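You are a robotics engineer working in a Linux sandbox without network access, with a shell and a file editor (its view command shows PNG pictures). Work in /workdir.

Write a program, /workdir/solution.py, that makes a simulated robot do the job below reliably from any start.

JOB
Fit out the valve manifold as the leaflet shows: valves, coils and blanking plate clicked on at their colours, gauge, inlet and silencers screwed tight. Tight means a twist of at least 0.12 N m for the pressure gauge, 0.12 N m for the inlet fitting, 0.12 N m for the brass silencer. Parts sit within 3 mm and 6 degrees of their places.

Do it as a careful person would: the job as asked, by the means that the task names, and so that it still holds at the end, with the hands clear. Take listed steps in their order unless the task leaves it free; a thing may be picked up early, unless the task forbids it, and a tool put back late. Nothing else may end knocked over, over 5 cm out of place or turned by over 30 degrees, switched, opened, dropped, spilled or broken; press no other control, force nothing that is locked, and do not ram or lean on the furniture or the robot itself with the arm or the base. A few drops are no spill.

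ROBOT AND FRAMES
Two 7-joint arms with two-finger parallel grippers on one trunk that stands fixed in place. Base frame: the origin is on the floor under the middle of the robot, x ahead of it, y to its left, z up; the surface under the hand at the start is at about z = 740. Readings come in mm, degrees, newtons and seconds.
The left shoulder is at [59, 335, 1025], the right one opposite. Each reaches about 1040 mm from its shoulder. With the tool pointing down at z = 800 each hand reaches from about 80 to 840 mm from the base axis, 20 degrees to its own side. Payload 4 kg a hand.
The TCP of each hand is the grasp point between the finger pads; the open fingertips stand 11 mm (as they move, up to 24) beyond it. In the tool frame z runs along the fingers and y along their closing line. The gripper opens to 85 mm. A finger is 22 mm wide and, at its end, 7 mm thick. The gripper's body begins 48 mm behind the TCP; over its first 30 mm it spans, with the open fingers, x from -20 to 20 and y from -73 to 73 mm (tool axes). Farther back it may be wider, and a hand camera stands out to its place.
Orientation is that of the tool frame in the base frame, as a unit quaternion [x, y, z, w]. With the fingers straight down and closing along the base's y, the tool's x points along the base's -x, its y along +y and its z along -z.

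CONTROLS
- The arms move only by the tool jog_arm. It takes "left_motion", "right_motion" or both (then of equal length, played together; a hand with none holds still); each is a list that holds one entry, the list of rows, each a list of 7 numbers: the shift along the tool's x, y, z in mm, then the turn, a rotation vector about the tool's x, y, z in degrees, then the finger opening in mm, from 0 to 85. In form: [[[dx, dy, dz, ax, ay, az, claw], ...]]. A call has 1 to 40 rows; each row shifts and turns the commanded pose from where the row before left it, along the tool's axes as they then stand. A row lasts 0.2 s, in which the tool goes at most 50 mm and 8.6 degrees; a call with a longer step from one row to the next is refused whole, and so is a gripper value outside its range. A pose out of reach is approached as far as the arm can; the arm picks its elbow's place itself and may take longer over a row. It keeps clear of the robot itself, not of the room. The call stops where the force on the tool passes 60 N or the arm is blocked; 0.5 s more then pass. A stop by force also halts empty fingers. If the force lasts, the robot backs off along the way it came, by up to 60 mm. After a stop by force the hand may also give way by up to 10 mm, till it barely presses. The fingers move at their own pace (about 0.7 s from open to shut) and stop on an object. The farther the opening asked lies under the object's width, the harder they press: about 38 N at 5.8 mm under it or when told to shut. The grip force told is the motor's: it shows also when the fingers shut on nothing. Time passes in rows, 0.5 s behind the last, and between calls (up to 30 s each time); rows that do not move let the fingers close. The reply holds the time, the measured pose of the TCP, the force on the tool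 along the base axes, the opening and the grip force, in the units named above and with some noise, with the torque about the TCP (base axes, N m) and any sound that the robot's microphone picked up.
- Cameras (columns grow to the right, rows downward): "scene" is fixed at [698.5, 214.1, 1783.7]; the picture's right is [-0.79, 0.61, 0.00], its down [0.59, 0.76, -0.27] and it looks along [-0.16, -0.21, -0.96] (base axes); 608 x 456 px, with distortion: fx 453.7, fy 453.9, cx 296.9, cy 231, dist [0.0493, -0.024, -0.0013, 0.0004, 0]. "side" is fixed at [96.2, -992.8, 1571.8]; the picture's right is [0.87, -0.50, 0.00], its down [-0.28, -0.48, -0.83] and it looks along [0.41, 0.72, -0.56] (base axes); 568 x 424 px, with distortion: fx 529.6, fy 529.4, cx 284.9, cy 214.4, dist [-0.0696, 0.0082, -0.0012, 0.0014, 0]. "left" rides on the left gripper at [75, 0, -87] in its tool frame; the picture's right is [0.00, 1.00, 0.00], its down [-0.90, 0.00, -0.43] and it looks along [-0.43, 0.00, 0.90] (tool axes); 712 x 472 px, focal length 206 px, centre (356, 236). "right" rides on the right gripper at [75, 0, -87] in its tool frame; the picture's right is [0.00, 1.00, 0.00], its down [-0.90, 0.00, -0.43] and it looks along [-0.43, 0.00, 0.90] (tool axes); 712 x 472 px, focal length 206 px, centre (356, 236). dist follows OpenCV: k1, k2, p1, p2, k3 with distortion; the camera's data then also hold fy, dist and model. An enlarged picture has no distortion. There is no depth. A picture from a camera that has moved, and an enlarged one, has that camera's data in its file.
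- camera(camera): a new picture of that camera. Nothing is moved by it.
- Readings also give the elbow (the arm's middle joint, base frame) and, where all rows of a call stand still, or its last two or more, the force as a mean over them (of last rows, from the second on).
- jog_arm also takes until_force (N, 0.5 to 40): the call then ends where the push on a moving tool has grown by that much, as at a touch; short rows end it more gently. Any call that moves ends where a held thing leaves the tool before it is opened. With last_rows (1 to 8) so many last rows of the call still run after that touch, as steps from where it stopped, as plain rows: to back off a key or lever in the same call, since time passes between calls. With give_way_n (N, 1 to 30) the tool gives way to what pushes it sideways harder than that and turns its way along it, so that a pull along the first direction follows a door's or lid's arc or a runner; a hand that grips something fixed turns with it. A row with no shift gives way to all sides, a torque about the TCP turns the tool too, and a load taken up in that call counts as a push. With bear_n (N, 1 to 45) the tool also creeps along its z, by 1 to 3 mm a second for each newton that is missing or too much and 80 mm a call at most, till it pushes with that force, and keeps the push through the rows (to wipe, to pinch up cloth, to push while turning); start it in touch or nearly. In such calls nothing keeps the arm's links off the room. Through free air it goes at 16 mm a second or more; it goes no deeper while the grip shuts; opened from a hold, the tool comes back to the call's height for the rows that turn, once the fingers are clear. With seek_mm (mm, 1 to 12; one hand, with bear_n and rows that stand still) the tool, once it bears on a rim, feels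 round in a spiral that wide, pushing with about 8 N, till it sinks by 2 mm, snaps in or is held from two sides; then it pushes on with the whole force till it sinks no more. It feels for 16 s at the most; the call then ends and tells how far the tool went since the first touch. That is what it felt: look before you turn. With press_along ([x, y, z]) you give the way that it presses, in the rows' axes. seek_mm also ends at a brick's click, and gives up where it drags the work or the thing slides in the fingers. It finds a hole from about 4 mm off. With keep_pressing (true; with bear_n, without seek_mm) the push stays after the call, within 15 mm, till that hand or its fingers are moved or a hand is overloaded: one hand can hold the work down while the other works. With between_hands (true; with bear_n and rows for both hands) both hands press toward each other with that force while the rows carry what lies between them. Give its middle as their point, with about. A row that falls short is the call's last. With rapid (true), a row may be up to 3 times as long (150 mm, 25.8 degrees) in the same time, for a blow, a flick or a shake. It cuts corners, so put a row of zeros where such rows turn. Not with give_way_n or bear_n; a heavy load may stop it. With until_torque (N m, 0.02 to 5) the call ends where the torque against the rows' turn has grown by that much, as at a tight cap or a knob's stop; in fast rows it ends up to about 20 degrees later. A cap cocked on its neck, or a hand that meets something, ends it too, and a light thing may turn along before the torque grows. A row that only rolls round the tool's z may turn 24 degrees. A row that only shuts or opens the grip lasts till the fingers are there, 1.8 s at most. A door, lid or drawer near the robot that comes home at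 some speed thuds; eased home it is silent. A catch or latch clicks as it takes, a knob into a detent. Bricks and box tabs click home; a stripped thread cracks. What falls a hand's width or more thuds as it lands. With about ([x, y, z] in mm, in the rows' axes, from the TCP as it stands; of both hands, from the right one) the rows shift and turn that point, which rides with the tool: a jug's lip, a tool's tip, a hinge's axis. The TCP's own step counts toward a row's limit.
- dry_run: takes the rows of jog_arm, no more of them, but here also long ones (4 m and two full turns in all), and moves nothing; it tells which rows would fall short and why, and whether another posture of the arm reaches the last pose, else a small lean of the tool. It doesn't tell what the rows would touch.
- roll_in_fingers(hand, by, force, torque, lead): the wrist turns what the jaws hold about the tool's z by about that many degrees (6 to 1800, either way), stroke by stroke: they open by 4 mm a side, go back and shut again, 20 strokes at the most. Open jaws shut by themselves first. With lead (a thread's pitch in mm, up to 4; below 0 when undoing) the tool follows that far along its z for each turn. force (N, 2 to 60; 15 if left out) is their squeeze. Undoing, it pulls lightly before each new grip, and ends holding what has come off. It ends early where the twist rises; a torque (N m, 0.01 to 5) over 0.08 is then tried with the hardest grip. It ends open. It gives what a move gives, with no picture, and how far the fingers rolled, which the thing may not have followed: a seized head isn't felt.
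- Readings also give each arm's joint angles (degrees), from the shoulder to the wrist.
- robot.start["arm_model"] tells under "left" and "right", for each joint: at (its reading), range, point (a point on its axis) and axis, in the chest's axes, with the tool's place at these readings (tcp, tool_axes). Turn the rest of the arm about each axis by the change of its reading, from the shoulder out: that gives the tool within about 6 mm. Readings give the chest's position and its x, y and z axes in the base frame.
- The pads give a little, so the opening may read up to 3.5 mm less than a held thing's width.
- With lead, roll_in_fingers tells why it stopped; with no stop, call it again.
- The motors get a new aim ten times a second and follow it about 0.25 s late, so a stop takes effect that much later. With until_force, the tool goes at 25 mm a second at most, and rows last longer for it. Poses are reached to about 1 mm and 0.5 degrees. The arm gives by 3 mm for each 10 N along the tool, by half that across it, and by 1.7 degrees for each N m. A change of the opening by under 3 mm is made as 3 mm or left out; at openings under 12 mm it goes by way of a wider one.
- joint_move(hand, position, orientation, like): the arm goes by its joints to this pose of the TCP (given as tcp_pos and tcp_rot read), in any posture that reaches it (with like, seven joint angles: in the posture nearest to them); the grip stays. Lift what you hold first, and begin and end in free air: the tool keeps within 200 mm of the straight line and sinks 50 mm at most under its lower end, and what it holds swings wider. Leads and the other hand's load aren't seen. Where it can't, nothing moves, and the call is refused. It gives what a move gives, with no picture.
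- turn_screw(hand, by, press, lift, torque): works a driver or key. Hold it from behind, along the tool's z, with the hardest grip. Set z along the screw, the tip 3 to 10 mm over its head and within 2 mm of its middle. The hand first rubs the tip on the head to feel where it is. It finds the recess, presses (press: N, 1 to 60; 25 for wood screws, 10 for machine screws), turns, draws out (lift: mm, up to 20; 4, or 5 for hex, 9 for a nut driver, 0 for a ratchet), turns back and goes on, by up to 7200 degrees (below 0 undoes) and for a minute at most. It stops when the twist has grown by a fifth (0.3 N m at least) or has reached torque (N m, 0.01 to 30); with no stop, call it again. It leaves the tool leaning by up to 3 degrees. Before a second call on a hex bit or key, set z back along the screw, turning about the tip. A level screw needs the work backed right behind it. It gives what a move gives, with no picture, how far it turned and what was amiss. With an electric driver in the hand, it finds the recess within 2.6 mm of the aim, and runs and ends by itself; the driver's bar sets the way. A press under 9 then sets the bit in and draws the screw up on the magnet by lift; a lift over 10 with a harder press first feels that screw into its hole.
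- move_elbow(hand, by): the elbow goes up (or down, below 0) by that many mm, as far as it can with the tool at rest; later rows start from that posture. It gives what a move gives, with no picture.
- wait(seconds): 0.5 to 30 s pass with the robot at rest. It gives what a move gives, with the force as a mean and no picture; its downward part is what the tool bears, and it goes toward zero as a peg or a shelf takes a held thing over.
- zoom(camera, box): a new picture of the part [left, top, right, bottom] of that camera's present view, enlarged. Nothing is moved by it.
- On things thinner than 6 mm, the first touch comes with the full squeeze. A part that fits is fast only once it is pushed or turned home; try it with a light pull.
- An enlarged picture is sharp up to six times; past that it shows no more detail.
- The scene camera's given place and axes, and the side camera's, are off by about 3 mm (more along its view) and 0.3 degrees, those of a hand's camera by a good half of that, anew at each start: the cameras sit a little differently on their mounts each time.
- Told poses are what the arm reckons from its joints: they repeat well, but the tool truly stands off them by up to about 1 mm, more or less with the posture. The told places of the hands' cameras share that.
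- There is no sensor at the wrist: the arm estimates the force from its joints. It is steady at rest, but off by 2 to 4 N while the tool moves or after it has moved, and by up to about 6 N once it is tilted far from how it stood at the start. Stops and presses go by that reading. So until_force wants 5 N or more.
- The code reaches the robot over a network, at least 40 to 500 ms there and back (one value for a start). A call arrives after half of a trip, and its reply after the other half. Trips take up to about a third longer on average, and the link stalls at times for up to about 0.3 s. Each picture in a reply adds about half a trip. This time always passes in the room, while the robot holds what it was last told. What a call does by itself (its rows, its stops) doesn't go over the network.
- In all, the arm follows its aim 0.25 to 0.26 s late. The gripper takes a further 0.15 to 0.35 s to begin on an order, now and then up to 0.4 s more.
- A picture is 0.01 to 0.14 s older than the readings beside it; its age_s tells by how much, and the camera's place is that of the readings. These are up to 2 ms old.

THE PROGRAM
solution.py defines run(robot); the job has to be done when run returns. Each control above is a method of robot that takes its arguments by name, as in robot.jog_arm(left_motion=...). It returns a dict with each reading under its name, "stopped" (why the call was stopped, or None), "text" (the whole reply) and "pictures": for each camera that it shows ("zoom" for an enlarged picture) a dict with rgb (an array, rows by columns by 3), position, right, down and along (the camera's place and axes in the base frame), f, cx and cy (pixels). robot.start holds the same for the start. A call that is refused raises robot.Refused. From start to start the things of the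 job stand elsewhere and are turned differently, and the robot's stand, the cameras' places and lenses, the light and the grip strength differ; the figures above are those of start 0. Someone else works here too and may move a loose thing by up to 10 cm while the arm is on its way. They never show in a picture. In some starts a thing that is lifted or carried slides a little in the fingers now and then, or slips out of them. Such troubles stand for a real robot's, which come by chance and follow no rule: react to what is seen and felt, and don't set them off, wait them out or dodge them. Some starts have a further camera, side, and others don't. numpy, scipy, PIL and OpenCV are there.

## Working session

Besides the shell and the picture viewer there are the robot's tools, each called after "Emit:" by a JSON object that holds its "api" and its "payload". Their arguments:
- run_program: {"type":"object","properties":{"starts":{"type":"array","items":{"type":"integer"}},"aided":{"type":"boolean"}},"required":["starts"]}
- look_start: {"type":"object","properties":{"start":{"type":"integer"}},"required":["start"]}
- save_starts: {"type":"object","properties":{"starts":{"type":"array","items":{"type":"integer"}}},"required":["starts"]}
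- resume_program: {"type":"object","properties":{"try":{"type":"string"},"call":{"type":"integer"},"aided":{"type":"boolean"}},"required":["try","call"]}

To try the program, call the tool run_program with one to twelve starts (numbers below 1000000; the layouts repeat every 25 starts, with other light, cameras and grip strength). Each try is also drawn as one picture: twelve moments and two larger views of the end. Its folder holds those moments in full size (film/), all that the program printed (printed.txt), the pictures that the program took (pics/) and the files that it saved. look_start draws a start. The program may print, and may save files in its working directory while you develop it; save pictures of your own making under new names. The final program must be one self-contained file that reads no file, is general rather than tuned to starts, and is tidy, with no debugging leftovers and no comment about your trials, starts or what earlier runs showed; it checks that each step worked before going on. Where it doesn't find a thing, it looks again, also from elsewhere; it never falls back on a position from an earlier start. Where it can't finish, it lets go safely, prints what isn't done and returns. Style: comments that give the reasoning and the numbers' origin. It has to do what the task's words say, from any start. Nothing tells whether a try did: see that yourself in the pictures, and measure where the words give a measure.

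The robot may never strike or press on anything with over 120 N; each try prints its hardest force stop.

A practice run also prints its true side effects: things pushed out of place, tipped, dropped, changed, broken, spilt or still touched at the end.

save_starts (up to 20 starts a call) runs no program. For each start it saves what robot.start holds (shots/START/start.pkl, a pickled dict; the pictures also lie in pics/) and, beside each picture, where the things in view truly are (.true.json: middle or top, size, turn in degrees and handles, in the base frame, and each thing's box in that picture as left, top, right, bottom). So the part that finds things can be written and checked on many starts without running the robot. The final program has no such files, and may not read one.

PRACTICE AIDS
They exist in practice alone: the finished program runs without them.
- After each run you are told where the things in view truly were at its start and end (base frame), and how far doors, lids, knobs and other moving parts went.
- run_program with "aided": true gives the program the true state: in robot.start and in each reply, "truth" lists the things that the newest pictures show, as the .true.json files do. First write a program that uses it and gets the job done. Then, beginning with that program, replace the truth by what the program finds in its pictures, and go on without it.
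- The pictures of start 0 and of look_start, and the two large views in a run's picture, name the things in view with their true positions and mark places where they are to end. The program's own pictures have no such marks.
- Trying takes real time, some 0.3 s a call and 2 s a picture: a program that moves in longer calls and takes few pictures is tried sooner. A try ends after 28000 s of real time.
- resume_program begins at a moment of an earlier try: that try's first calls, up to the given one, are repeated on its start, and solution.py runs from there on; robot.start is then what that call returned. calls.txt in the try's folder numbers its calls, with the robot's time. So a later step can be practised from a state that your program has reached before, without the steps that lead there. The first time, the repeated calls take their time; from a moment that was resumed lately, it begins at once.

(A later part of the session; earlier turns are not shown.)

Emit:
{"api": "run_program", "payload": {"starts": [0,1,2,3,4,5,6,7,8,9,10,11], "aided": true}}

```text
start 0: the program ran to its end; ended at 38 s after 31 calls; force stops 0; side effects: none; picture: runs/011_start0/film.png
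truly, at the start (base frame, mm): inlet fitting middle [432.0, -21.0, 751.0], turned -83.0 degrees; pressure gauge middle [676.0, 354.0, 759.0], turned -153.0 degrees; brass silencer middle [564.0, 297.0, 750.0], turned -23.0 degrees; brass silencer middle [605.0, 150.0, 750.0], turned -73.0 degrees; red valve middle [723.0, -58.0, 751.0], turned 90.0 degrees; yellow valve middle [750.0, -290.0, 751.0], turned -101.0 degrees; green valve middle [773.0, 123.0, 751.0], turned 113.0 degrees; blanking plate middle [773.0, -187.0, 748.0], turned 133.0 degrees; red coil middle [652.0, -306.0, 753.0], turned 173.0 degrees; yellow coil middle [519.0, -240.0, 753.0], turned 19.0 degrees; green coil middle [625.0, -366.0, 753.0], turned -122.0 degrees; rod end middle [547.0, 515.0, 748.0], turned -90.0 degrees; rod end middle [617.0, 515.0, 748.0], turned -90.0 degrees
truly, at the end (base frame, mm): inlet fitting middle [432.0, -21.0, 751.0], turned -83.0 degrees; pressure gauge middle [676.0, 354.0, 759.0], turned -153.0 degrees; brass silencer middle [564.0, 297.0, 750.0], turned -23.0 degrees; brass silencer middle [605.0, 150.0, 750.0], turned -73.0 degrees; red valve middle [723.0, -58.0, 751.0], turned 90.0 degrees; yellow valve middle [750.0, -290.0, 751.0], turned -101.0 degrees; green valve middle [773.0, 123.0, 751.0], turned 113.0 degrees; blanking plate middle [773.0, -187.0, 748.0], turned 133.0 degrees; red coil middle [652.0, -306.0, 753.0], turned 173.0 degrees; yellow coil middle [519.0, -240.0, 753.0], turned 19.0 degrees; green coil middle [625.0, -366.0, 753.0], turned -122.0 degrees; rod end middle [617.0, 515.0, 748.0], turned -90.0 degrees; rod end middle [687.0, 515.0, 748.0], turned -90.0 degrees; rod end middle [547.0, 515.0, 748.0], turned -90.0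 degrees; blue cap middle [627.0, 590.0, 745.0], turned -90.0 degrees; blue cap middle [707.0, 590.0, 745.0], turned -90.0 degrees
6] tau [ 0.21  0.27 -0.1 ] w 85.0 0.0 q [-31.  18. -38. 121.  15.  46. 164.] None {}
9.2/11 right line | p [ 379.3 -350.2  900.2] err [-0.7 -0.2  0.2] [-0.23  0.    0.11] F [0.4 0.5 0.3] tau [-0.15  0.26  0.09] w 85.0 0.0 q [-45.  22. -53. 120.  23.  48. 158.] None {}
11.7/14 right line | p [ 593.7 -365.7  857.5] err [-0.52  0.3  -0.07] [0.   0.08 0.  ] F [ 0.5 -1.4  0.6] tau [0.03 0.32 0.33] w 85.0 0.0 q [-29.  37. -36. 106.  45.  29. 145.] None {}
13.5/16 right line | p [ 621.  -305.7  857.1] err [-0.22  0.3  -0.47] [-0.02  0.08 -0.11] F [-0.3 -0.5  0. ] tau [-0.08  0.26  0.31] w 85.0 0.1 q [-19.  39. -34. 100.  46.  33. 139.] None {}
15.5/18 right line | p [ 718.2 -289.8  854.8] err [-1.02  0.2  -0.77] [0.   0.08 0.  ] F [ 1.  -0.3  0.5] tau [0.06 0.33 0.28] w 85.0 0.2 q [-15.  50. -36.  79.  44.  44. 146.] None {}
17.9/21 right line | p [ 518.2 -240.2  863. ] err [-0.8 -0.2  0. ] [0.   0.11 0.  ] F [ 1.3 -0.3  0.6] tau [-0.11  0.27  0.13] w 85.0 0.1 q [-16.  41. -43.  96.  32.  56. 141.] None {}
20.4/24 right line | p [ 741.5 -186.9  852.1] err [-0.72  0.1  -0.47] [0.02 0.19 0.11] F [ 1.8 -1.4  1.3] tau [0.19 0.57 0.24] w 85.0 0.1 q [ -2.  54. -34.  69.  44.  49. 139.] None {}
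22.7/26 right line | p [691.9 -58.2 855.6] err [-0.32 -0.2   0.03] [-0.09  0.08  0.13] F [ 1.4 -1.6  1. ] tau [0.15 0.51 0.24] w 85.0 0.1 q [ 12.  53. -31.  69.  45.  52. 125.] None {}
25.3/29 right line | p [431.4 -21.1 861.7] err [-0.6 -0.1  0.7] [ 0.   -0.11  0.23] F [ 1.3 -0.4  0.6] tau [-0.01  0.24  0.01] w 85.0 0.0 q [ 15.  42. -40.  94.  31.  56. 114.] None {}
28.2/31 right line | p [ 379.5 -350.2  949.8] err [-0.5 -0.2 -0.2] [-0.11  0.    0.11] F [ 0.3  1.7 -0.1] tau [-0.31  0.02  0.11] w 85.0 0.1 q [-48.  15. -54. 115.  15.  56. 167.] None {}
31.3/34 left line | p [742.2 123.1 855.3] err [-0.02  0.1  -0.27] [ 0.07 -0.15 -0.25] F [ 1.3 -0.6 -0.4] tau [ 0.1   0.32 -0.04] w 85.0 0.1 q [  9.  54. -23.  64.  34.  49. 140.] None {}
33.5/36 left line | p [573.4 149.9 854.6] err [-0.82 -0.1   0.03] [ 0.07 -0.15 -0.25] F [ 2.3 -0.5 -1.2] tau [ 0.02  0.38 -0.02] w 85.0 0.1 q [ 11.  35. -18. 103.  40.  30. 122.] None {}
35.6/39 left line | p [563.8 297.3 859.3] err [-0.2  0.3 -0.7] [ 0.11 -0.11  0.11] F [ 0.6 -2.   0. ] tau [0.33 0.02 0.17] w 85.0 0.0 q [-15.  42. -31.  89.  24.  56. 156.] None {}
37.6/41 left line | p [644.4 354.  863.4] err [-0.82  0.   -0.17] [ 0.11 -0.04 -0.02] F [ 1.2 -1.1 -0.8] tau [ 0.15  0.26 -0.01] w 85.0 0.1 q [-21.  39. -28.  96.  33.  32. 156.] None {}

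start 1: the program crashed; ended at 0 s after 1 calls; force stops 0; side effects: none; picture: runs/011_start1/film.png
truly, at the start (base frame, mm): inlet fitting middle [460.0, 64.0, 751.0], turned -169.0 degrees; pressure gauge middle [576.0, 392.0, 759.0], turned -46.0 degrees; brass silencer middle [386.0, 270.0, 750.0], turned -101.0 degrees; brass silencer middle [462.0, 227.0, 750.0], turned -93.0 degrees; red valve middle [688.0, 29.0, 751.0], turned 95.0 degrees; yellow valve middle [708.0, -96.0, 769.0], turned -94.0 degrees; green valve middle [671.0, 143.0, 751.0], turned 87.0 degrees; blanking plate middle [687.0, -46.0, 748.0], turned -74.0 degrees; red coil middle [639.0, -226.0, 753.0], turned -40.0 degrees; yellow coil middle [569.0, -261.0, 753.0], turned 60.0 degrees; green coil middle [509.0, -309.0, 753.0], turned 48.0 degrees
truly, at the end (base frame, mm): inlet fitting middle [460.0, 64.0, 751.0], turned -169.0 degrees; pressure gauge middle [576.0, 392.0, 759.0], turned -46.0 degrees; brass silencer middle [386.0, 270.0, 750.0], turned -101.0 degrees; brass silencer middle [462.0, 227.0, 750.0], turned -93.0 degrees; red valve middle [688.0, 29.0, 751.0], turned 95.0 degrees; yellow valve middle [708.0, -96.0, 769.0], turned -94.0 degrees; green valve middle [671.0, 143.0, 751.0], turned 87.0 degrees; blanking plate middle [687.0, -46.0, 748.0], turned -74.0 degrees; red coil middle [639.0, -226.0, 753.0], turned -40.0 degrees; yellow coil middle [569.0, -261.0, 753.0], turned 60.0 degrees; green coil middle [509.0, -309.0, 753.0], turned 48.0 degrees
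Traceback (most recent call last):
  File "solution.py", line 107, in run
    a.line(shift(590,y,1120)@turn(Y,-8)@DOWN,v=45,still=1)
    ~~~~~~^^^^^^^^^^^^^^^^^^^^^^^^^^^^^^^^^^^^^^^^^^^^^^^^
  File "solution.py", line 70, in line
    r=s.jog(rows,**kw); s.aim=T.copy(); s.say('line')
  File "solution.py", line 64, in jog
    return s.take(s.robot.jog_arm(**{s.side+'_motion':[[[float(x) for x in r] for r in rows]]},**kw))
                  ~~~~~~~~~~~~~~~^^^^^^^^^^^^^^^^^^^^^^^^^^^^^^^^^^^^^^^^^^^^^^^^^^^^^^^^^^^^^^^^^^^
Refused: 85.3 is not a number from 0 to 85

start 2: the program crashed; ended at 0 s after 1 calls; force stops 0; side effects: none; picture: runs/011_start2/film.png
truly, at the start (base frame, mm): inlet fitting middle [663.0, 283.0, 751.0], turned 154.0 degrees; pressure gauge middle [635.0, 116.0, 759.0], turned -113.0 degrees; brass silencer middle [473.0, 167.0, 750.0], turned -178.0 degrees; brass silencer middle [518.0, 63.0, 750.0], turned 52.0 degrees; red valve middle [742.0, -99.0, 751.0], turned -102.0 degrees; yellow valve middle [694.0, -361.0, 751.0], turned 16.0 degrees; green valve middle [772.0, 4.0, 751.0], turned 54.0 degrees; blanking plate middle [732.0, -187.0, 748.0], turned 169.0 degrees; red coil middle [539.0, -311.0, 753.0], turned -113.0 degrees; yellow coil middle [413.0, -352.0, 753.0], turned 93.0 degrees; green coil middle [586.0, -542.0, 753.0], turned 151.0 degrees
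truly, at the end (base frame, mm): inlet fitting middle [663.0, 283.0, 751.0], turned 154.0 degrees; pressure gauge middle [635.0, 116.0, 759.0], turned -113.0 degrees; brass silencer middle [473.0, 167.0, 750.0], turned -178.0 degrees; brass silencer middle [518.0, 63.0, 750.0], turned 52.0 degrees; red valve middle [742.0, -99.0, 751.0], turned -102.0 degrees; yellow valve middle [694.0, -361.0, 751.0], turned 16.0 degrees; green valve middle [772.0, 4.0, 751.0], turned 54.0 degrees; blanking plate middle [732.0, -187.0, 748.0], turned 169.0 degrees; red coil middle [539.0, -311.0, 753.0], turned -113.0 degrees; yellow coil middle [413.0, -352.0, 753.0], turned 93.0 degrees; green coil middle [586.0, -542.0, 753.0], turned 151.0 degrees
Traceback (most recent call last):
  File "solution.py", line 107, in run
    a.line(shift(590,y,1120)@turn(Y,-8)@DOWN,v=45,still=1)
    ~~~~~~^^^^^^^^^^^^^^^^^^^^^^^^^^^^^^^^^^^^^^^^^^^^^^^^
  File "solution.py", line 70, in line
    r=s.jog(rows,**kw); s.aim=T.copy(); s.say('line')
  File "solution.py", line 64, in jog
    return s.take(s.robot.jog_arm(**{s.side+'_motion':[[[float(x) for x in r] for r in rows]]},**kw))
                  ~~~~~~~~~~~~~~~^^^^^^^^^^^^^^^^^^^^^^^^^^^^^^^^^^^^^^^^^^^^^^^^^^^^^^^^^^^^^^^^^^^
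Refused: 85.2 is not a number from 0 to 85

start 3: the program crashed; ended at 0 s after 1 calls; force stops 0; side effects: none; picture: runs/011_start3/film.png
truly, at the start (base frame, mm): inlet fitting middle [491.0, 39.0, 751.0], turned -90.0 degrees; pressure gauge middle [700.0, 316.0, 759.0], turned 137.0 degrees; brass silencer middle [416.0, 231.0, 750.0], turned 1.0 degrees; brass silencer middle [564.0, 212.0, 750.0], turned -27.0 degrees; red valve middle [716.0, 35.0, 751.0], turned -19.0 degrees; yellow valve middle [765.0, -145.0, 751.0], turned 97.0 degrees; green valve middle [757.0, 197.0, 751.0], turned -52.0 degrees; blanking plate middle [760.0, -56.0, 748.0], turned -66.0 degrees; red coil middle [526.0, -114.0, 753.0], turned -135.0 degrees; yellow coil middle [434.0, -207.0, 753.0], turned -135.0 degrees; green coil middle [680.0, -341.0, 753.0], turned -32.0 degrees
truly, at the end (base frame, mm): inlet fitting middle [491.0, 39.0, 751.0], turned -90.0 degrees; pressure gauge middle [700.0, 316.0, 759.0], turned 137.0 degrees; brass silencer middle [416.0, 231.0, 750.0], turned 1.0 degrees; brass silencer middle [564.0, 212.0, 750.0], turned -27.0 degrees; red valve middle [716.0, 35.0, 751.0], turned -19.0 degrees; yellow valve middle [765.0, -145.0, 751.0], turned 97.0 degrees; green valve middle [757.0, 197.0, 751.0], turned -52.0 degrees; blanking plate middle [760.0, -56.0, 748.0], turned -66.0 degrees; red coil middle [526.0, -114.0, 753.0], turned -135.0 degrees; yellow coil middle [434.0, -207.0, 753.0], turned -135.0 degrees; green coil middle [680.0, -341.0, 753.0], turned -32.0 degrees
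Traceback (most recent call last):
  File "solution.py", line 107, in run
    a.line(shift(590,y,1120)@turn(Y,-8)@DOWN,v=45,still=1)
    ~~~~~~^^^^^^^^^^^^^^^^^^^^^^^^^^^^^^^^^^^^^^^^^^^^^^^^
  File "solution.py", line 70, in line
    r=s.jog(rows,**kw); s.aim=T.copy(); s.say('line')
  File "solution.py", line 64, in jog
    return s.take(s.robot.jog_arm(**{s.side+'_motion':[[[float(x) for x in r] for r in rows]]},**kw))
                  ~~~~~~~~~~~~~~~^^^^^^^^^^^^^^^^^^^^^^^^^^^^^^^^^^^^^^^^^^^^^^^^^^^^^^^^^^^^^^^^^^^
Refused: 85.2 is not a number from 0 to 85

start 4: the program crashed; ended at 0 s after 1 calls; force stops 0; side effects: none; picture: runs/011_start4/film.png
truly, at the start (base frame, mm): inlet fitting middle [694.0, 184.0, 751.0], turned 28.0 degrees; pressure gauge middle [632.0, 260.0, 766.0], turned -90.0 degrees; brass silencer middle [468.0, 231.0, 750.0], turned -58.0 degrees; brass silencer middle [372.0, 123.0, 750.0], turned -170.0 degrees; red valve middle [753.0, -50.0, 751.0], turned 45.0 degrees; yellow valve middle [727.0, -252.0, 751.0], turned -175.0 degrees; green valve middle [729.0, 76.0, 769.0], turned -98.0 degrees; blanking plate middle [764.0, -166.0, 748.0], turned -136.0 degrees; red coil middle [654.0, -315.0, 753.0], turned 17.0 degrees; yellow coil middle [451.0, -245.0, 753.0], turned -84.0 degrees; green coil middle [416.0, -332.0, 753.0], turned 127.0 degrees; rod end middle [547.0, 515.0, 748.0], turned -90.0 degrees; rod end middle [617.0, 515.0, 748.0], turned -90.0 degrees
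truly, at the end (base frame, mm): inlet fitting middle [694.0, 184.0, 751.0], turned 28.0 degrees; pressure gauge middle [632.0, 260.0, 766.0], turned -90.0 degrees; brass silencer middle [468.0, 231.0, 750.0], turned -58.0 degrees; brass silencer middle [372.0, 123.0, 750.0], turned -170.0 degrees; red valve middle [753.0, -50.0, 751.0], turned 45.0 degrees; yellow valve middle [727.0, -252.0, 751.0], turned -175.0 degrees; green valve middle [729.0, 76.0, 769.0], turned -98.0 degrees; blanking plate middle [764.0, -166.0, 748.0], turned -136.0 degrees; red coil middle [654.0, -315.0, 753.0], turned 17.0 degrees; yellow coil middle [451.0, -245.0, 753.0], turned -84.0 degrees; green coil middle [416.0, -332.0, 753.0], turned 127.0 degrees; rod end middle [547.0, 515.0, 748.0], turned -90.0 degrees; rod end middle [617.0, 515.0, 748.0], turned -90.0 degrees
Traceback (most recent call last):
  File "solution.py", line 107, in run
    a.line(shift(590,y,1120)@turn(Y,-8)@DOWN,v=45,still=1)
    ~~~~~~^^^^^^^^^^^^^^^^^^^^^^^^^^^^^^^^^^^^^^^^^^^^^^^^
  File "solution.py", line 70, in line
    r=s.jog(rows,**kw); s.aim=T.copy(); s.say('line')
  File "solution.py", line 64, in jog
    return s.take(s.robot.jog_arm(**{s.side+'_motion':[[[float(x) for x in r] for r in rows]]},**kw))
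                  ~~~~~~~~~~~~~~~^^^^^^^^^^^^^^^^^^^^^^^^^^^^^^^^^^^^^^^^^^^^^^^^^^^^^^^^^^^^^^^^^^^
Refused: 85.2 is not a number from 0 to 85

start 5: the program crashed; ended at 0 s after 1 calls; force stops 0; side effects: none; picture: runs/011_start5/film.png
truly, at the start (base frame, mm): inlet fitting middle [520.0, 17.0, 751.0], turned -118.0 degrees; pressure gauge middle [702.0, 257.0, 759.0], turned 114.0 degrees; brass silencer middle [493.0, 265.0, 750.0], turned 44.0 degrees; brass silencer middle [537.0, 195.0, 750.0], turned 106.0 degrees; red valve middle [750.0, -3.0, 751.0], turned -160.0 degrees; yellow valve middle [733.0, -125.0, 751.0], turned -1.0 degrees; green valve middle [749.0, 103.0, 751.0], turned -140.0 degrees; blanking plate middle [746.0, -59.0, 748.0], turned -92.0 degrees; red coil middle [727.0, -264.0, 753.0], turned 18.0 degrees; yellow coil middle [503.0, -73.0, 753.0], turned -173.0 degrees; green coil middle [526.0, -262.0, 753.0], turned -71.0 degrees
truly, at the end (base frame, mm): inlet fitting middle [520.0, 17.0, 751.0], turned -118.0 degrees; pressure gauge middle [702.0, 257.0, 759.0], turned 114.0 degrees; brass silencer middle [493.0, 265.0, 750.0], turned 44.0 degrees; brass silencer middle [537.0, 195.0, 750.0], turned 106.0 degrees; red valve middle [750.0, -3.0, 751.0], turned -160.0 degrees; yellow valve middle [733.0, -125.0, 751.0], turned -1.0 degrees; green valve middle [749.0, 103.0, 751.0], turned -140.0 degrees; blanking plate middle [746.0, -59.0, 748.0], turned -92.0 degrees; red coil middle [727.0, -264.0, 753.0], turned 18.0 degrees; yellow coil middle [503.0, -73.0, 753.0], turned -173.0 degrees; green coil middle [526.0, -262.0, 753.0], turned -71.0 degrees
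Traceback (most recent call last):
  File "solution.py", line 107, in run
    a.line(shift(590,y,1120)@turn(Y,-8)@DOWN,v=45,still=1)
    ~~~~~~^^^^^^^^^^^^^^^^^^^^^^^^^^^^^^^^^^^^^^^^^^^^^^^^
  File "solution.py", line 70, in line
    r=s.jog(rows,**kw); s.aim=T.copy(); s.say('line')
  File "solution.py", line 64, in jog
    return s.take(s.robot.jog_arm(**{s.side+'_motion':[[[float(x) for x in r] for r in rows]]},**kw))
                  ~~~~~~~~~~~~~~~^^^^^^^^^^^^^^^^^^^^^^^^^^^^^^^^^^^^^^^^^^^^^^^^^^^^^^^^^^^^^^^^^^^
Refused: 85.2 is not a number from 0 to 85

start 6: the program crashed; ended at 0 s after 1 calls; force stops 0; side effects: none; picture: runs/011_start6/film.png
truly, at the start (base frame, mm): inlet fitting middle [469.0, 151.0, 751.0], turned -55.0 degrees; pressure gauge middle [611.0, 367.0, 759.0], turned 122.0 degrees; brass silencer middle [530.0, 410.0, 750.0], turned -114.0 degrees; brass silencer middle [472.0, 324.0, 750.0], turned -125.0 degrees; red valve middle [716.0, 142.0, 751.0], turned -12.0 degrees; yellow valve middle [707.0, -117.0, 751.0], turned -16.0 degrees; green valve middle [668.0, 249.0, 769.0], turned 56.0 degrees; blanking plate middle [656.0, 14.0, 748.0], turned 173.0 degrees; red coil middle [466.0, -154.0, 753.0], turned 46.0 degrees; yellow coil middle [424.0, -259.0, 753.0], turned 70.0 degrees; green coil middle [637.0, -200.0, 753.0], turned -17.0 degrees; leaflet middle [886.0, 30.0, 873.0], turned -90.0 degrees; rod end middle [497.0, 615.0, 748.0], turned -90.0 degrees
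truly, at the end (base frame, mm): inlet fitting middle [469.0, 151.0, 751.0], turned -55.0 degrees; pressure gauge middle [611.0, 367.0, 759.0], turned 122.0 degrees; brass silencer middle [530.0, 410.0, 750.0], turned -114.0 degrees; brass silencer middle [472.0, 324.0, 750.0], turned -125.0 degrees; red valve middle [716.0, 142.0, 751.0], turned -12.0 degrees; yellow valve middle [707.0, -117.0, 751.0], turned -16.0 degrees; green valve middle [668.0, 249.0, 769.0], turned 56.0 degrees; blanking plate middle [656.0, 14.0, 748.0], turned 173.0 degrees; red coil middle [466.0, -154.0, 753.0], turned 46.0 degrees; yellow coil middle [424.0, -259.0, 753.0], turned 70.0 degrees; green coil middle [637.0, -200.0, 753.0], turned -17.0 degrees; leaflet middle [886.0, 30.0, 873.0], turned -90.0 degrees; rod end middle [497.0, 615.0, 748.0], turned -90.0 degrees
Traceback (most recent call last):
  File "solution.py", line 107, in run
    a.line(shift(590,y,1120)@turn(Y,-8)@DOWN,v=45,still=1)
    ~~~~~~^^^^^^^^^^^^^^^^^^^^^^^^^^^^^^^^^^^^^^^^^^^^^^^^
  File "solution.py", line 70, in line
    r=s.jog(rows,**kw); s.aim=T.copy(); s.say('line')
  File "solution.py", line 64, in jog
    return s.take(s.robot.jog_arm(**{s.side+'_motion':[[[float(x) for x in r] for r in rows]]},**kw))
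                  ~~~~~~~~~~~~~~~^^^^^^^^^^^^^^^^^^^^^^^^^^^^^^^^^^^^^^^^^^^^^^^^^^^^^^^^^^^^^^^^^^^
Refused: 85.1 is not a number from 0 to 85

start 7: the program crashed; ended at 0 s after 1 calls; force stops 0; side effects: none; picture: runs/011_start7/film.png
truly, at the start (base frame, mm): inlet fitting middle [526.0, -165.0, 751.0], turned -7.0 degrees; pressure gauge middle [618.0, 243.0, 759.0], turned -146.0 degrees; brass silencer middle [465.0, 137.0, 750.0], turned -27.0 degrees; brass silencer middle [578.0, 89.0, 750.0], turned -115.0 degrees; red valve middle [700.0, -50.0, 751.0], turned 142.0 degrees; yellow valve middle [778.0, -230.0, 751.0], turned 9.0 degrees; green valve middle [709.0, 111.0, 751.0], turned 120.0 degrees; blanking plate middle [757.0, -135.0, 748.0], turned 74.0 degrees; red coil middle [685.0, -352.0, 753.0], turned 77.0 degrees; yellow coil middle [512.0, -253.0, 753.0], turned -77.0 degrees; green coil middle [681.0, -401.0, 753.0], turned 17.0 degrees
truly, at the end (base frame, mm): inlet fitting middle [526.0, -165.0, 751.0], turned -7.0 degrees; pressure gauge middle [618.0, 243.0, 759.0], turned -146.0 degrees; brass silencer middle [465.0, 137.0, 750.0], turned -27.0 degrees; brass silencer middle [578.0, 89.0, 750.0], turned -115.0 degrees; red valve middle [700.0, -50.0, 751.0], turned 142.0 degrees; yellow valve middle [778.0, -230.0, 751.0], turned 9.0 degrees; green valve middle [709.0, 111.0, 751.0], turned 120.0 degrees; blanking plate middle [757.0, -135.0, 748.0], turned 74.0 degrees; red coil middle [685.0, -352.0, 753.0], turned 77.0 degrees; yellow coil middle [512.0, -253.0, 753.0], turned -77.0 degrees; green coil middle [681.0, -401.0, 753.0], turned 17.0 degrees
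Traceback (most recent call last):
  File "solution.py", line 107, in run
    a.line(shift(590,y,1120)@turn(Y,-8)@DOWN,v=45,still=1)
    ~~~~~~^^^^^^^^^^^^^^^^^^^^^^^^^^^^^^^^^^^^^^^^^^^^^^^^
  File "solution.py", line 70, in line
    r=s.jog(rows,**kw); s.aim=T.copy(); s.say('line')
  File "solution.py", line 64, in jog
    return s.take(s.robot.jog_arm(**{s.side+'_motion':[[[float(x) for x in r] for r in rows]]},**kw))
                  ~~~~~~~~~~~~~~~^^^^^^^^^^^^^^^^^^^^^^^^^^^^^^^^^^^^^^^^^^^^^^^^^^^^^^^^^^^^^^^^^^^
Refused: 85.2 is not a number from 0 to 85

start 8: the program crashed; ended at 0 s after 1 calls; force stops 0; side effects: none; picture: runs/011_start8/film.png
truly, at the start (base frame, mm): inlet fitting middle [711.0, 14.0, 751.0], turned -104.0 degrees; pressure gauge middle [665.0, 262.0, 759.0], turned 67.0 degrees; brass silencer middle [373.0, 162.0, 750.0], turned 110.0 degrees; brass silencer middle [518.0, 206.0, 750.0], turned -96.0 degrees; red valve middle [729.0, -101.0, 751.0], turned -49.0 degrees; yellow valve middle [694.0, -208.0, 751.0], turned 172.0 degrees; green valve middle [716.0, 117.0, 751.0], turned -108.0 degrees; blanking plate middle [702.0, -64.0, 748.0], turned 116.0 degrees; red coil middle [471.0, -286.0, 753.0], turned 21.0 degrees; yellow coil middle [448.0, -94.0, 753.0], turned -54.0 degrees; green coil middle [435.0, -378.0, 753.0], turned 178.0 degrees; leaflet middle [886.0, -20.0, 873.0], turned -90.0 degrees
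truly, at the end (base frame, mm): inlet fitting middle [711.0, 14.0, 751.0], turned -104.0 degrees; pressure gauge middle [665.0, 262.0, 759.0], turned 67.0 degrees; brass silencer middle [373.0, 162.0, 750.0], turned 110.0 degrees; brass silencer middle [518.0, 206.0, 750.0], turned -96.0 degrees; red valve middle [729.0, -101.0, 751.0], turned -49.0 degrees; yellow valve middle [694.0, -208.0, 751.0], turned 172.0 degrees; green valve middle [716.0, 117.0, 751.0], turned -108.0 degrees; blanking plate middle [702.0, -64.0, 748.0], turned 116.0 degrees; red coil middle [471.0, -286.0, 753.0], turned 21.0 degrees; yellow coil middle [448.0, -94.0, 753.0], turned -54.0 degrees; green coil middle [435.0, -378.0, 753.0], turned 178.0 degrees; leaflet middle [886.0, -20.0, 873.0], turned -90.0 degrees
Traceback (most recent call last):
  File "solution.py", line 107, in run
    a.line(shift(590,y,1120)@turn(Y,-8)@DOWN,v=45,still=1)
    ~~~~~~^^^^^^^^^^^^^^^^^^^^^^^^^^^^^^^^^^^^^^^^^^^^^^^^
  File "solution.py", line 70, in line
    r=s.jog(rows,**kw); s.aim=T.copy(); s.say('line')
  File "solution.py", line 64, in jog
    return s.take(s.robot.jog_arm(**{s.side+'_motion':[[[float(x) for x in r] for r in rows]]},**kw))
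                  ~~~~~~~~~~~~~~~^^^^^^^^^^^^^^^^^^^^^^^^^^^^^^^^^^^^^^^^^^^^^^^^^^^^^^^^^^^^^^^^^^^
Refused: 85.2 is not a number from 0 to 85

start 9: the program crashed; ended at 0 s after 1 calls; force stops 0; side effects: none; picture: runs/011_start9/film.png
truly, at the start (base frame, mm): inlet fitting middle [741.0, 79.0, 751.0], turned 173.0 degrees; pressure gauge middle [741.0, 199.0, 759.0], turned 76.0 degrees; brass silencer middle [569.0, 272.0, 750.0], turned -164.0 degrees; brass silencer middle [500.0, -3.0, 750.0], turned -173.0 degrees; red valve middle [754.0, -107.0, 751.0], turned -29.0 degrees; yellow valve middle [762.0, -339.0, 751.0], turned 39.0 degrees; green valve middle [773.0, -55.0, 751.0], turned -173.0 degrees; blanking plate middle [724.0, -171.0, 748.0], turned 109.0 degrees; red coil middle [655.0, -376.0, 753.0], turned -112.0 degrees; yellow coil middle [574.0, -384.0, 753.0], turned 152.0 degrees; green coil middle [502.0, -382.0, 753.0], turned -82.0 degrees
truly, at the end (base frame, mm): inlet fitting middle [741.0, 79.0, 751.0], turned 173.0 degrees; pressure gauge middle [741.0, 199.0, 759.0], turned 76.0 degrees; brass silencer middle [569.0, 272.0, 750.0], turned -164.0 degrees; brass silencer middle [500.0, -3.0, 750.0], turned -173.0 degrees; red valve middle [754.0, -107.0, 751.0], turned -29.0 degrees; yellow valve middle [762.0, -339.0, 751.0], turned 39.0 degrees; green valve middle [773.0, -55.0, 751.0], turned -173.0 degrees; blanking plate middle [724.0, -171.0, 748.0], turned 109.0 degrees; red coil middle [655.0, -376.0, 753.0], turned -112.0 degrees; yellow coil middle [574.0, -384.0, 753.0], turned 152.0 degrees; green coil middle [502.0, -382.0, 753.0], turned -82.0 degrees
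Traceback (most recent call last):
  File "solution.py", line 107, in run
    a.line(shift(590,y,1120)@turn(Y,-8)@DOWN,v=45,still=1)
    ~~~~~~^^^^^^^^^^^^^^^^^^^^^^^^^^^^^^^^^^^^^^^^^^^^^^^^
  File "solution.py", line 70, in line
    r=s.jog(rows,**kw); s.aim=T.copy(); s.say('line')
  File "solution.py", line 64, in jog
    return s.take(s.robot.jog_arm(**{s.side+'_motion':[[[float(x) for x in r] for r in rows]]},**kw))
                  ~~~~~~~~~~~~~~~^^^^^^^^^^^^^^^^^^^^^^^^^^^^^^^^^^^^^^^^^^^^^^^^^^^^^^^^^^^^^^^^^^^
Refused: 85.2 is not a number from 0 to 85

start 10: the program crashed; ended at 0 s after 1 calls; force stops 0; side effects: none; picture: runs/011_start10/film.png
truly, at the start (base frame, mm): inlet fitting middle [436.0, 334.0, 751.0], turned 38.0 degrees; pressure gauge middle [709.0, 276.0, 759.0], turned -69.0 degrees; brass silencer middle [638.0, 360.0, 750.0], turned 117.0 degrees; brass silencer middle [392.0, 149.0, 750.0], turned 64.0 degrees; red valve middle [745.0, 23.0, 769.0], turned -102.0 degrees; yellow valve middle [757.0, -205.0, 751.0], turned -2.0 degrees; green valve middle [723.0, 193.0, 751.0], turned 10.0 degrees; blanking plate middle [759.0, -85.0, 748.0], turned 30.0 degrees; red coil middle [677.0, -251.0, 753.0], turned -109.0 degrees; yellow coil middle [601.0, -266.0, 753.0], turned 74.0 degrees; green coil middle [682.0, -400.0, 753.0], turned 0.0 degrees
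truly, at the end (base frame, mm): inlet fitting middle [436.0, 334.0, 751.0], turned 38.0 degrees; pressure gauge middle [709.0, 276.0, 759.0], turned -69.0 degrees; brass silencer middle [638.0, 360.0, 750.0], turned 117.0 degrees; brass silencer middle [392.0, 149.0, 750.0], turned 64.0 degrees; red valve middle [745.0, 23.0, 769.0], turned -102.0 degrees; yellow valve middle [757.0, -205.0, 751.0], turned -2.0 degrees; green valve middle [723.0, 193.0, 751.0], turned 10.0 degrees; blanking plate middle [759.0, -85.0, 748.0], turned 30.0 degrees; red coil middle [677.0, -251.0, 753.0], turned -109.0 degrees; yellow coil middle [601.0, -266.0, 753.0], turned 74.0 degrees; green coil middle [682.0, -400.0, 753.0], turned 0.0 degrees
Traceback (most recent call last):
  File "solution.py", line 107, in run
    a.line(shift(590,y,1120)@turn(Y,-8)@DOWN,v=45,still=1)
    ~~~~~~^^^^^^^^^^^^^^^^^^^^^^^^^^^^^^^^^^^^^^^^^^^^^^^^
  File "solution.py", line 70, in line
    r=s.jog(rows,**kw); s.aim=T.copy(); s.say('line')
  File "solution.py", line 64, in jog
    return s.take(s.robot.jog_arm(**{s.side+'_motion':[[[float(x) for x in r] for r in rows]]},**kw))
                  ~~~~~~~~~~~~~~~^^^^^^^^^^^^^^^^^^^^^^^^^^^^^^^^^^^^^^^^^^^^^^^^^^^^^^^^^^^^^^^^^^^
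Refused: 85.2 is not a number from 0 to 85

start 11: the program crashed; ended at 0 s after 1 calls; force stops 0; side effects: none; picture: runs/011_start11/film.png
truly, at the start (base frame, mm): inlet fitting middle [734.0, 274.0, 751.0], turned 55.0 degrees; pressure gauge middle [582.0, 360.0, 766.0], turned -90.0 degrees; brass silencer middle [540.0, 252.0, 752.0], turned -91.0 degrees; brass silencer middle [485.0, 230.0, 750.0], turned 78.0 degrees; red valve middle [737.0, 18.0, 751.0], turned -24.0 degrees; yellow valve middle [724.0, -168.0, 751.0], turned -135.0 degrees; green valve middle [705.0, 163.0, 751.0], turned -165.0 degrees; blanking plate middle [663.0, -69.0, 748.0], turned -17.0 degrees; red coil middle [592.0, -254.0, 753.0], turned 155.0 degrees; yellow coil middle [355.0, -159.0, 753.0], turned 176.0 degrees; green coil middle [542.0, -279.0, 753.0], turned -5.0 degrees
truly, at the end (base frame, mm): inlet fitting middle [734.0, 274.0, 751.0], turned 55.0 degrees; pressure gauge middle [582.0, 360.0, 766.0], turned -90.0 degrees; brass silencer middle [540.0, 252.0, 752.0], turned -91.0 degrees; brass silencer middle [485.0, 230.0, 750.0], turned 78.0 degrees; red valve middle [737.0, 18.0, 751.0], turned -24.0 degrees; yellow valve middle [724.0, -168.0, 751.0], turned -135.0 degrees; green valve middle [705.0, 163.0, 751.0], turned -165.0 degrees; blanking plate middle [663.0, -69.0, 748.0], turned -17.0 degrees; red coil middle [592.0, -254.0, 753.0], turned 155.0 degrees; yellow coil middle [355.0, -159.0, 753.0], turned 176.0 degrees; green coil middle [542.0, -279.0, 753.0], turned -5.0 degrees
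Traceback (most recent call last):
  File "solution.py", line 107, in run
    a.line(shift(590,y,1120)@turn(Y,-8)@DOWN,v=45,still=1)
    ~~~~~~^^^^^^^^^^^^^^^^^^^^^^^^^^^^^^^^^^^^^^^^^^^^^^^^
  File "solution.py", line 70, in line
    r=s.jog(rows,**kw); s.aim=T.copy(); s.say('line')
  File "solution.py", line 64, in jog
    return s.take(s.robot.jog_arm(**{s.side+'_motion':[[[float(x) for x in r] for r in rows]]},**kw))
                  ~~~~~~~~~~~~~~~^^^^^^^^^^^^^^^^^^^^^^^^^^^^^^^^^^^^^^^^^^^^^^^^^^^^^^^^^^^^^^^^^^^
Refused: 85.1 is not a number from 0 to 85
```

```bash
cd /workdir; for d in runs/01[1-9]* runs/02*; do echo $d $(stat -c %y $d/film | cut -c12-19) $(tail -1 $d/printed.txt | cut -c1-60); done
```

```text
runs/011_start0 01:18:48 37.6/41 left line | p [644.4 354. 863.4] err [-0.82 0. -
runs/011_start1 01:16:57 Refused: 85.3 is not a number from 0 to 85
runs/011_start10 01:18:04 Refused: 85.2 is not a number from 0 to 85
runs/011_start11 01:17:24 Refused: 85.1 is not a number from 0 to 85
runs/011_start2 01:17:26 Refused: 85.2 is not a number from 0 to 85
runs/011_start3 01:16:57 Refused: 85.2 is not a number from 0 to 85
runs/011_start4 01:17:25 Refused: 85.2 is not a number from 0 to 85
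runs/011_start5 01:16:57 Refused: 85.2 is not a number from 0 to 85
runs/011_start6 01:17:25 Refused: 85.1 is not a number from 0 to 85
runs/011_start7 01:18:03 Refused: 85.2 is not a number from 0 to 85
runs/011_start8 01:16:55 Refused: 85.2 is not a number from 0 to 85
runs/011_start9 01:18:02 Refused: 85.2 is not a number from 0 to 85
runs/02*stat: cannot statx 'runs/02*/film': No such file or directory
tail: cannot open 'runs/02*/printed.txt' for reading: No such file or directory
```

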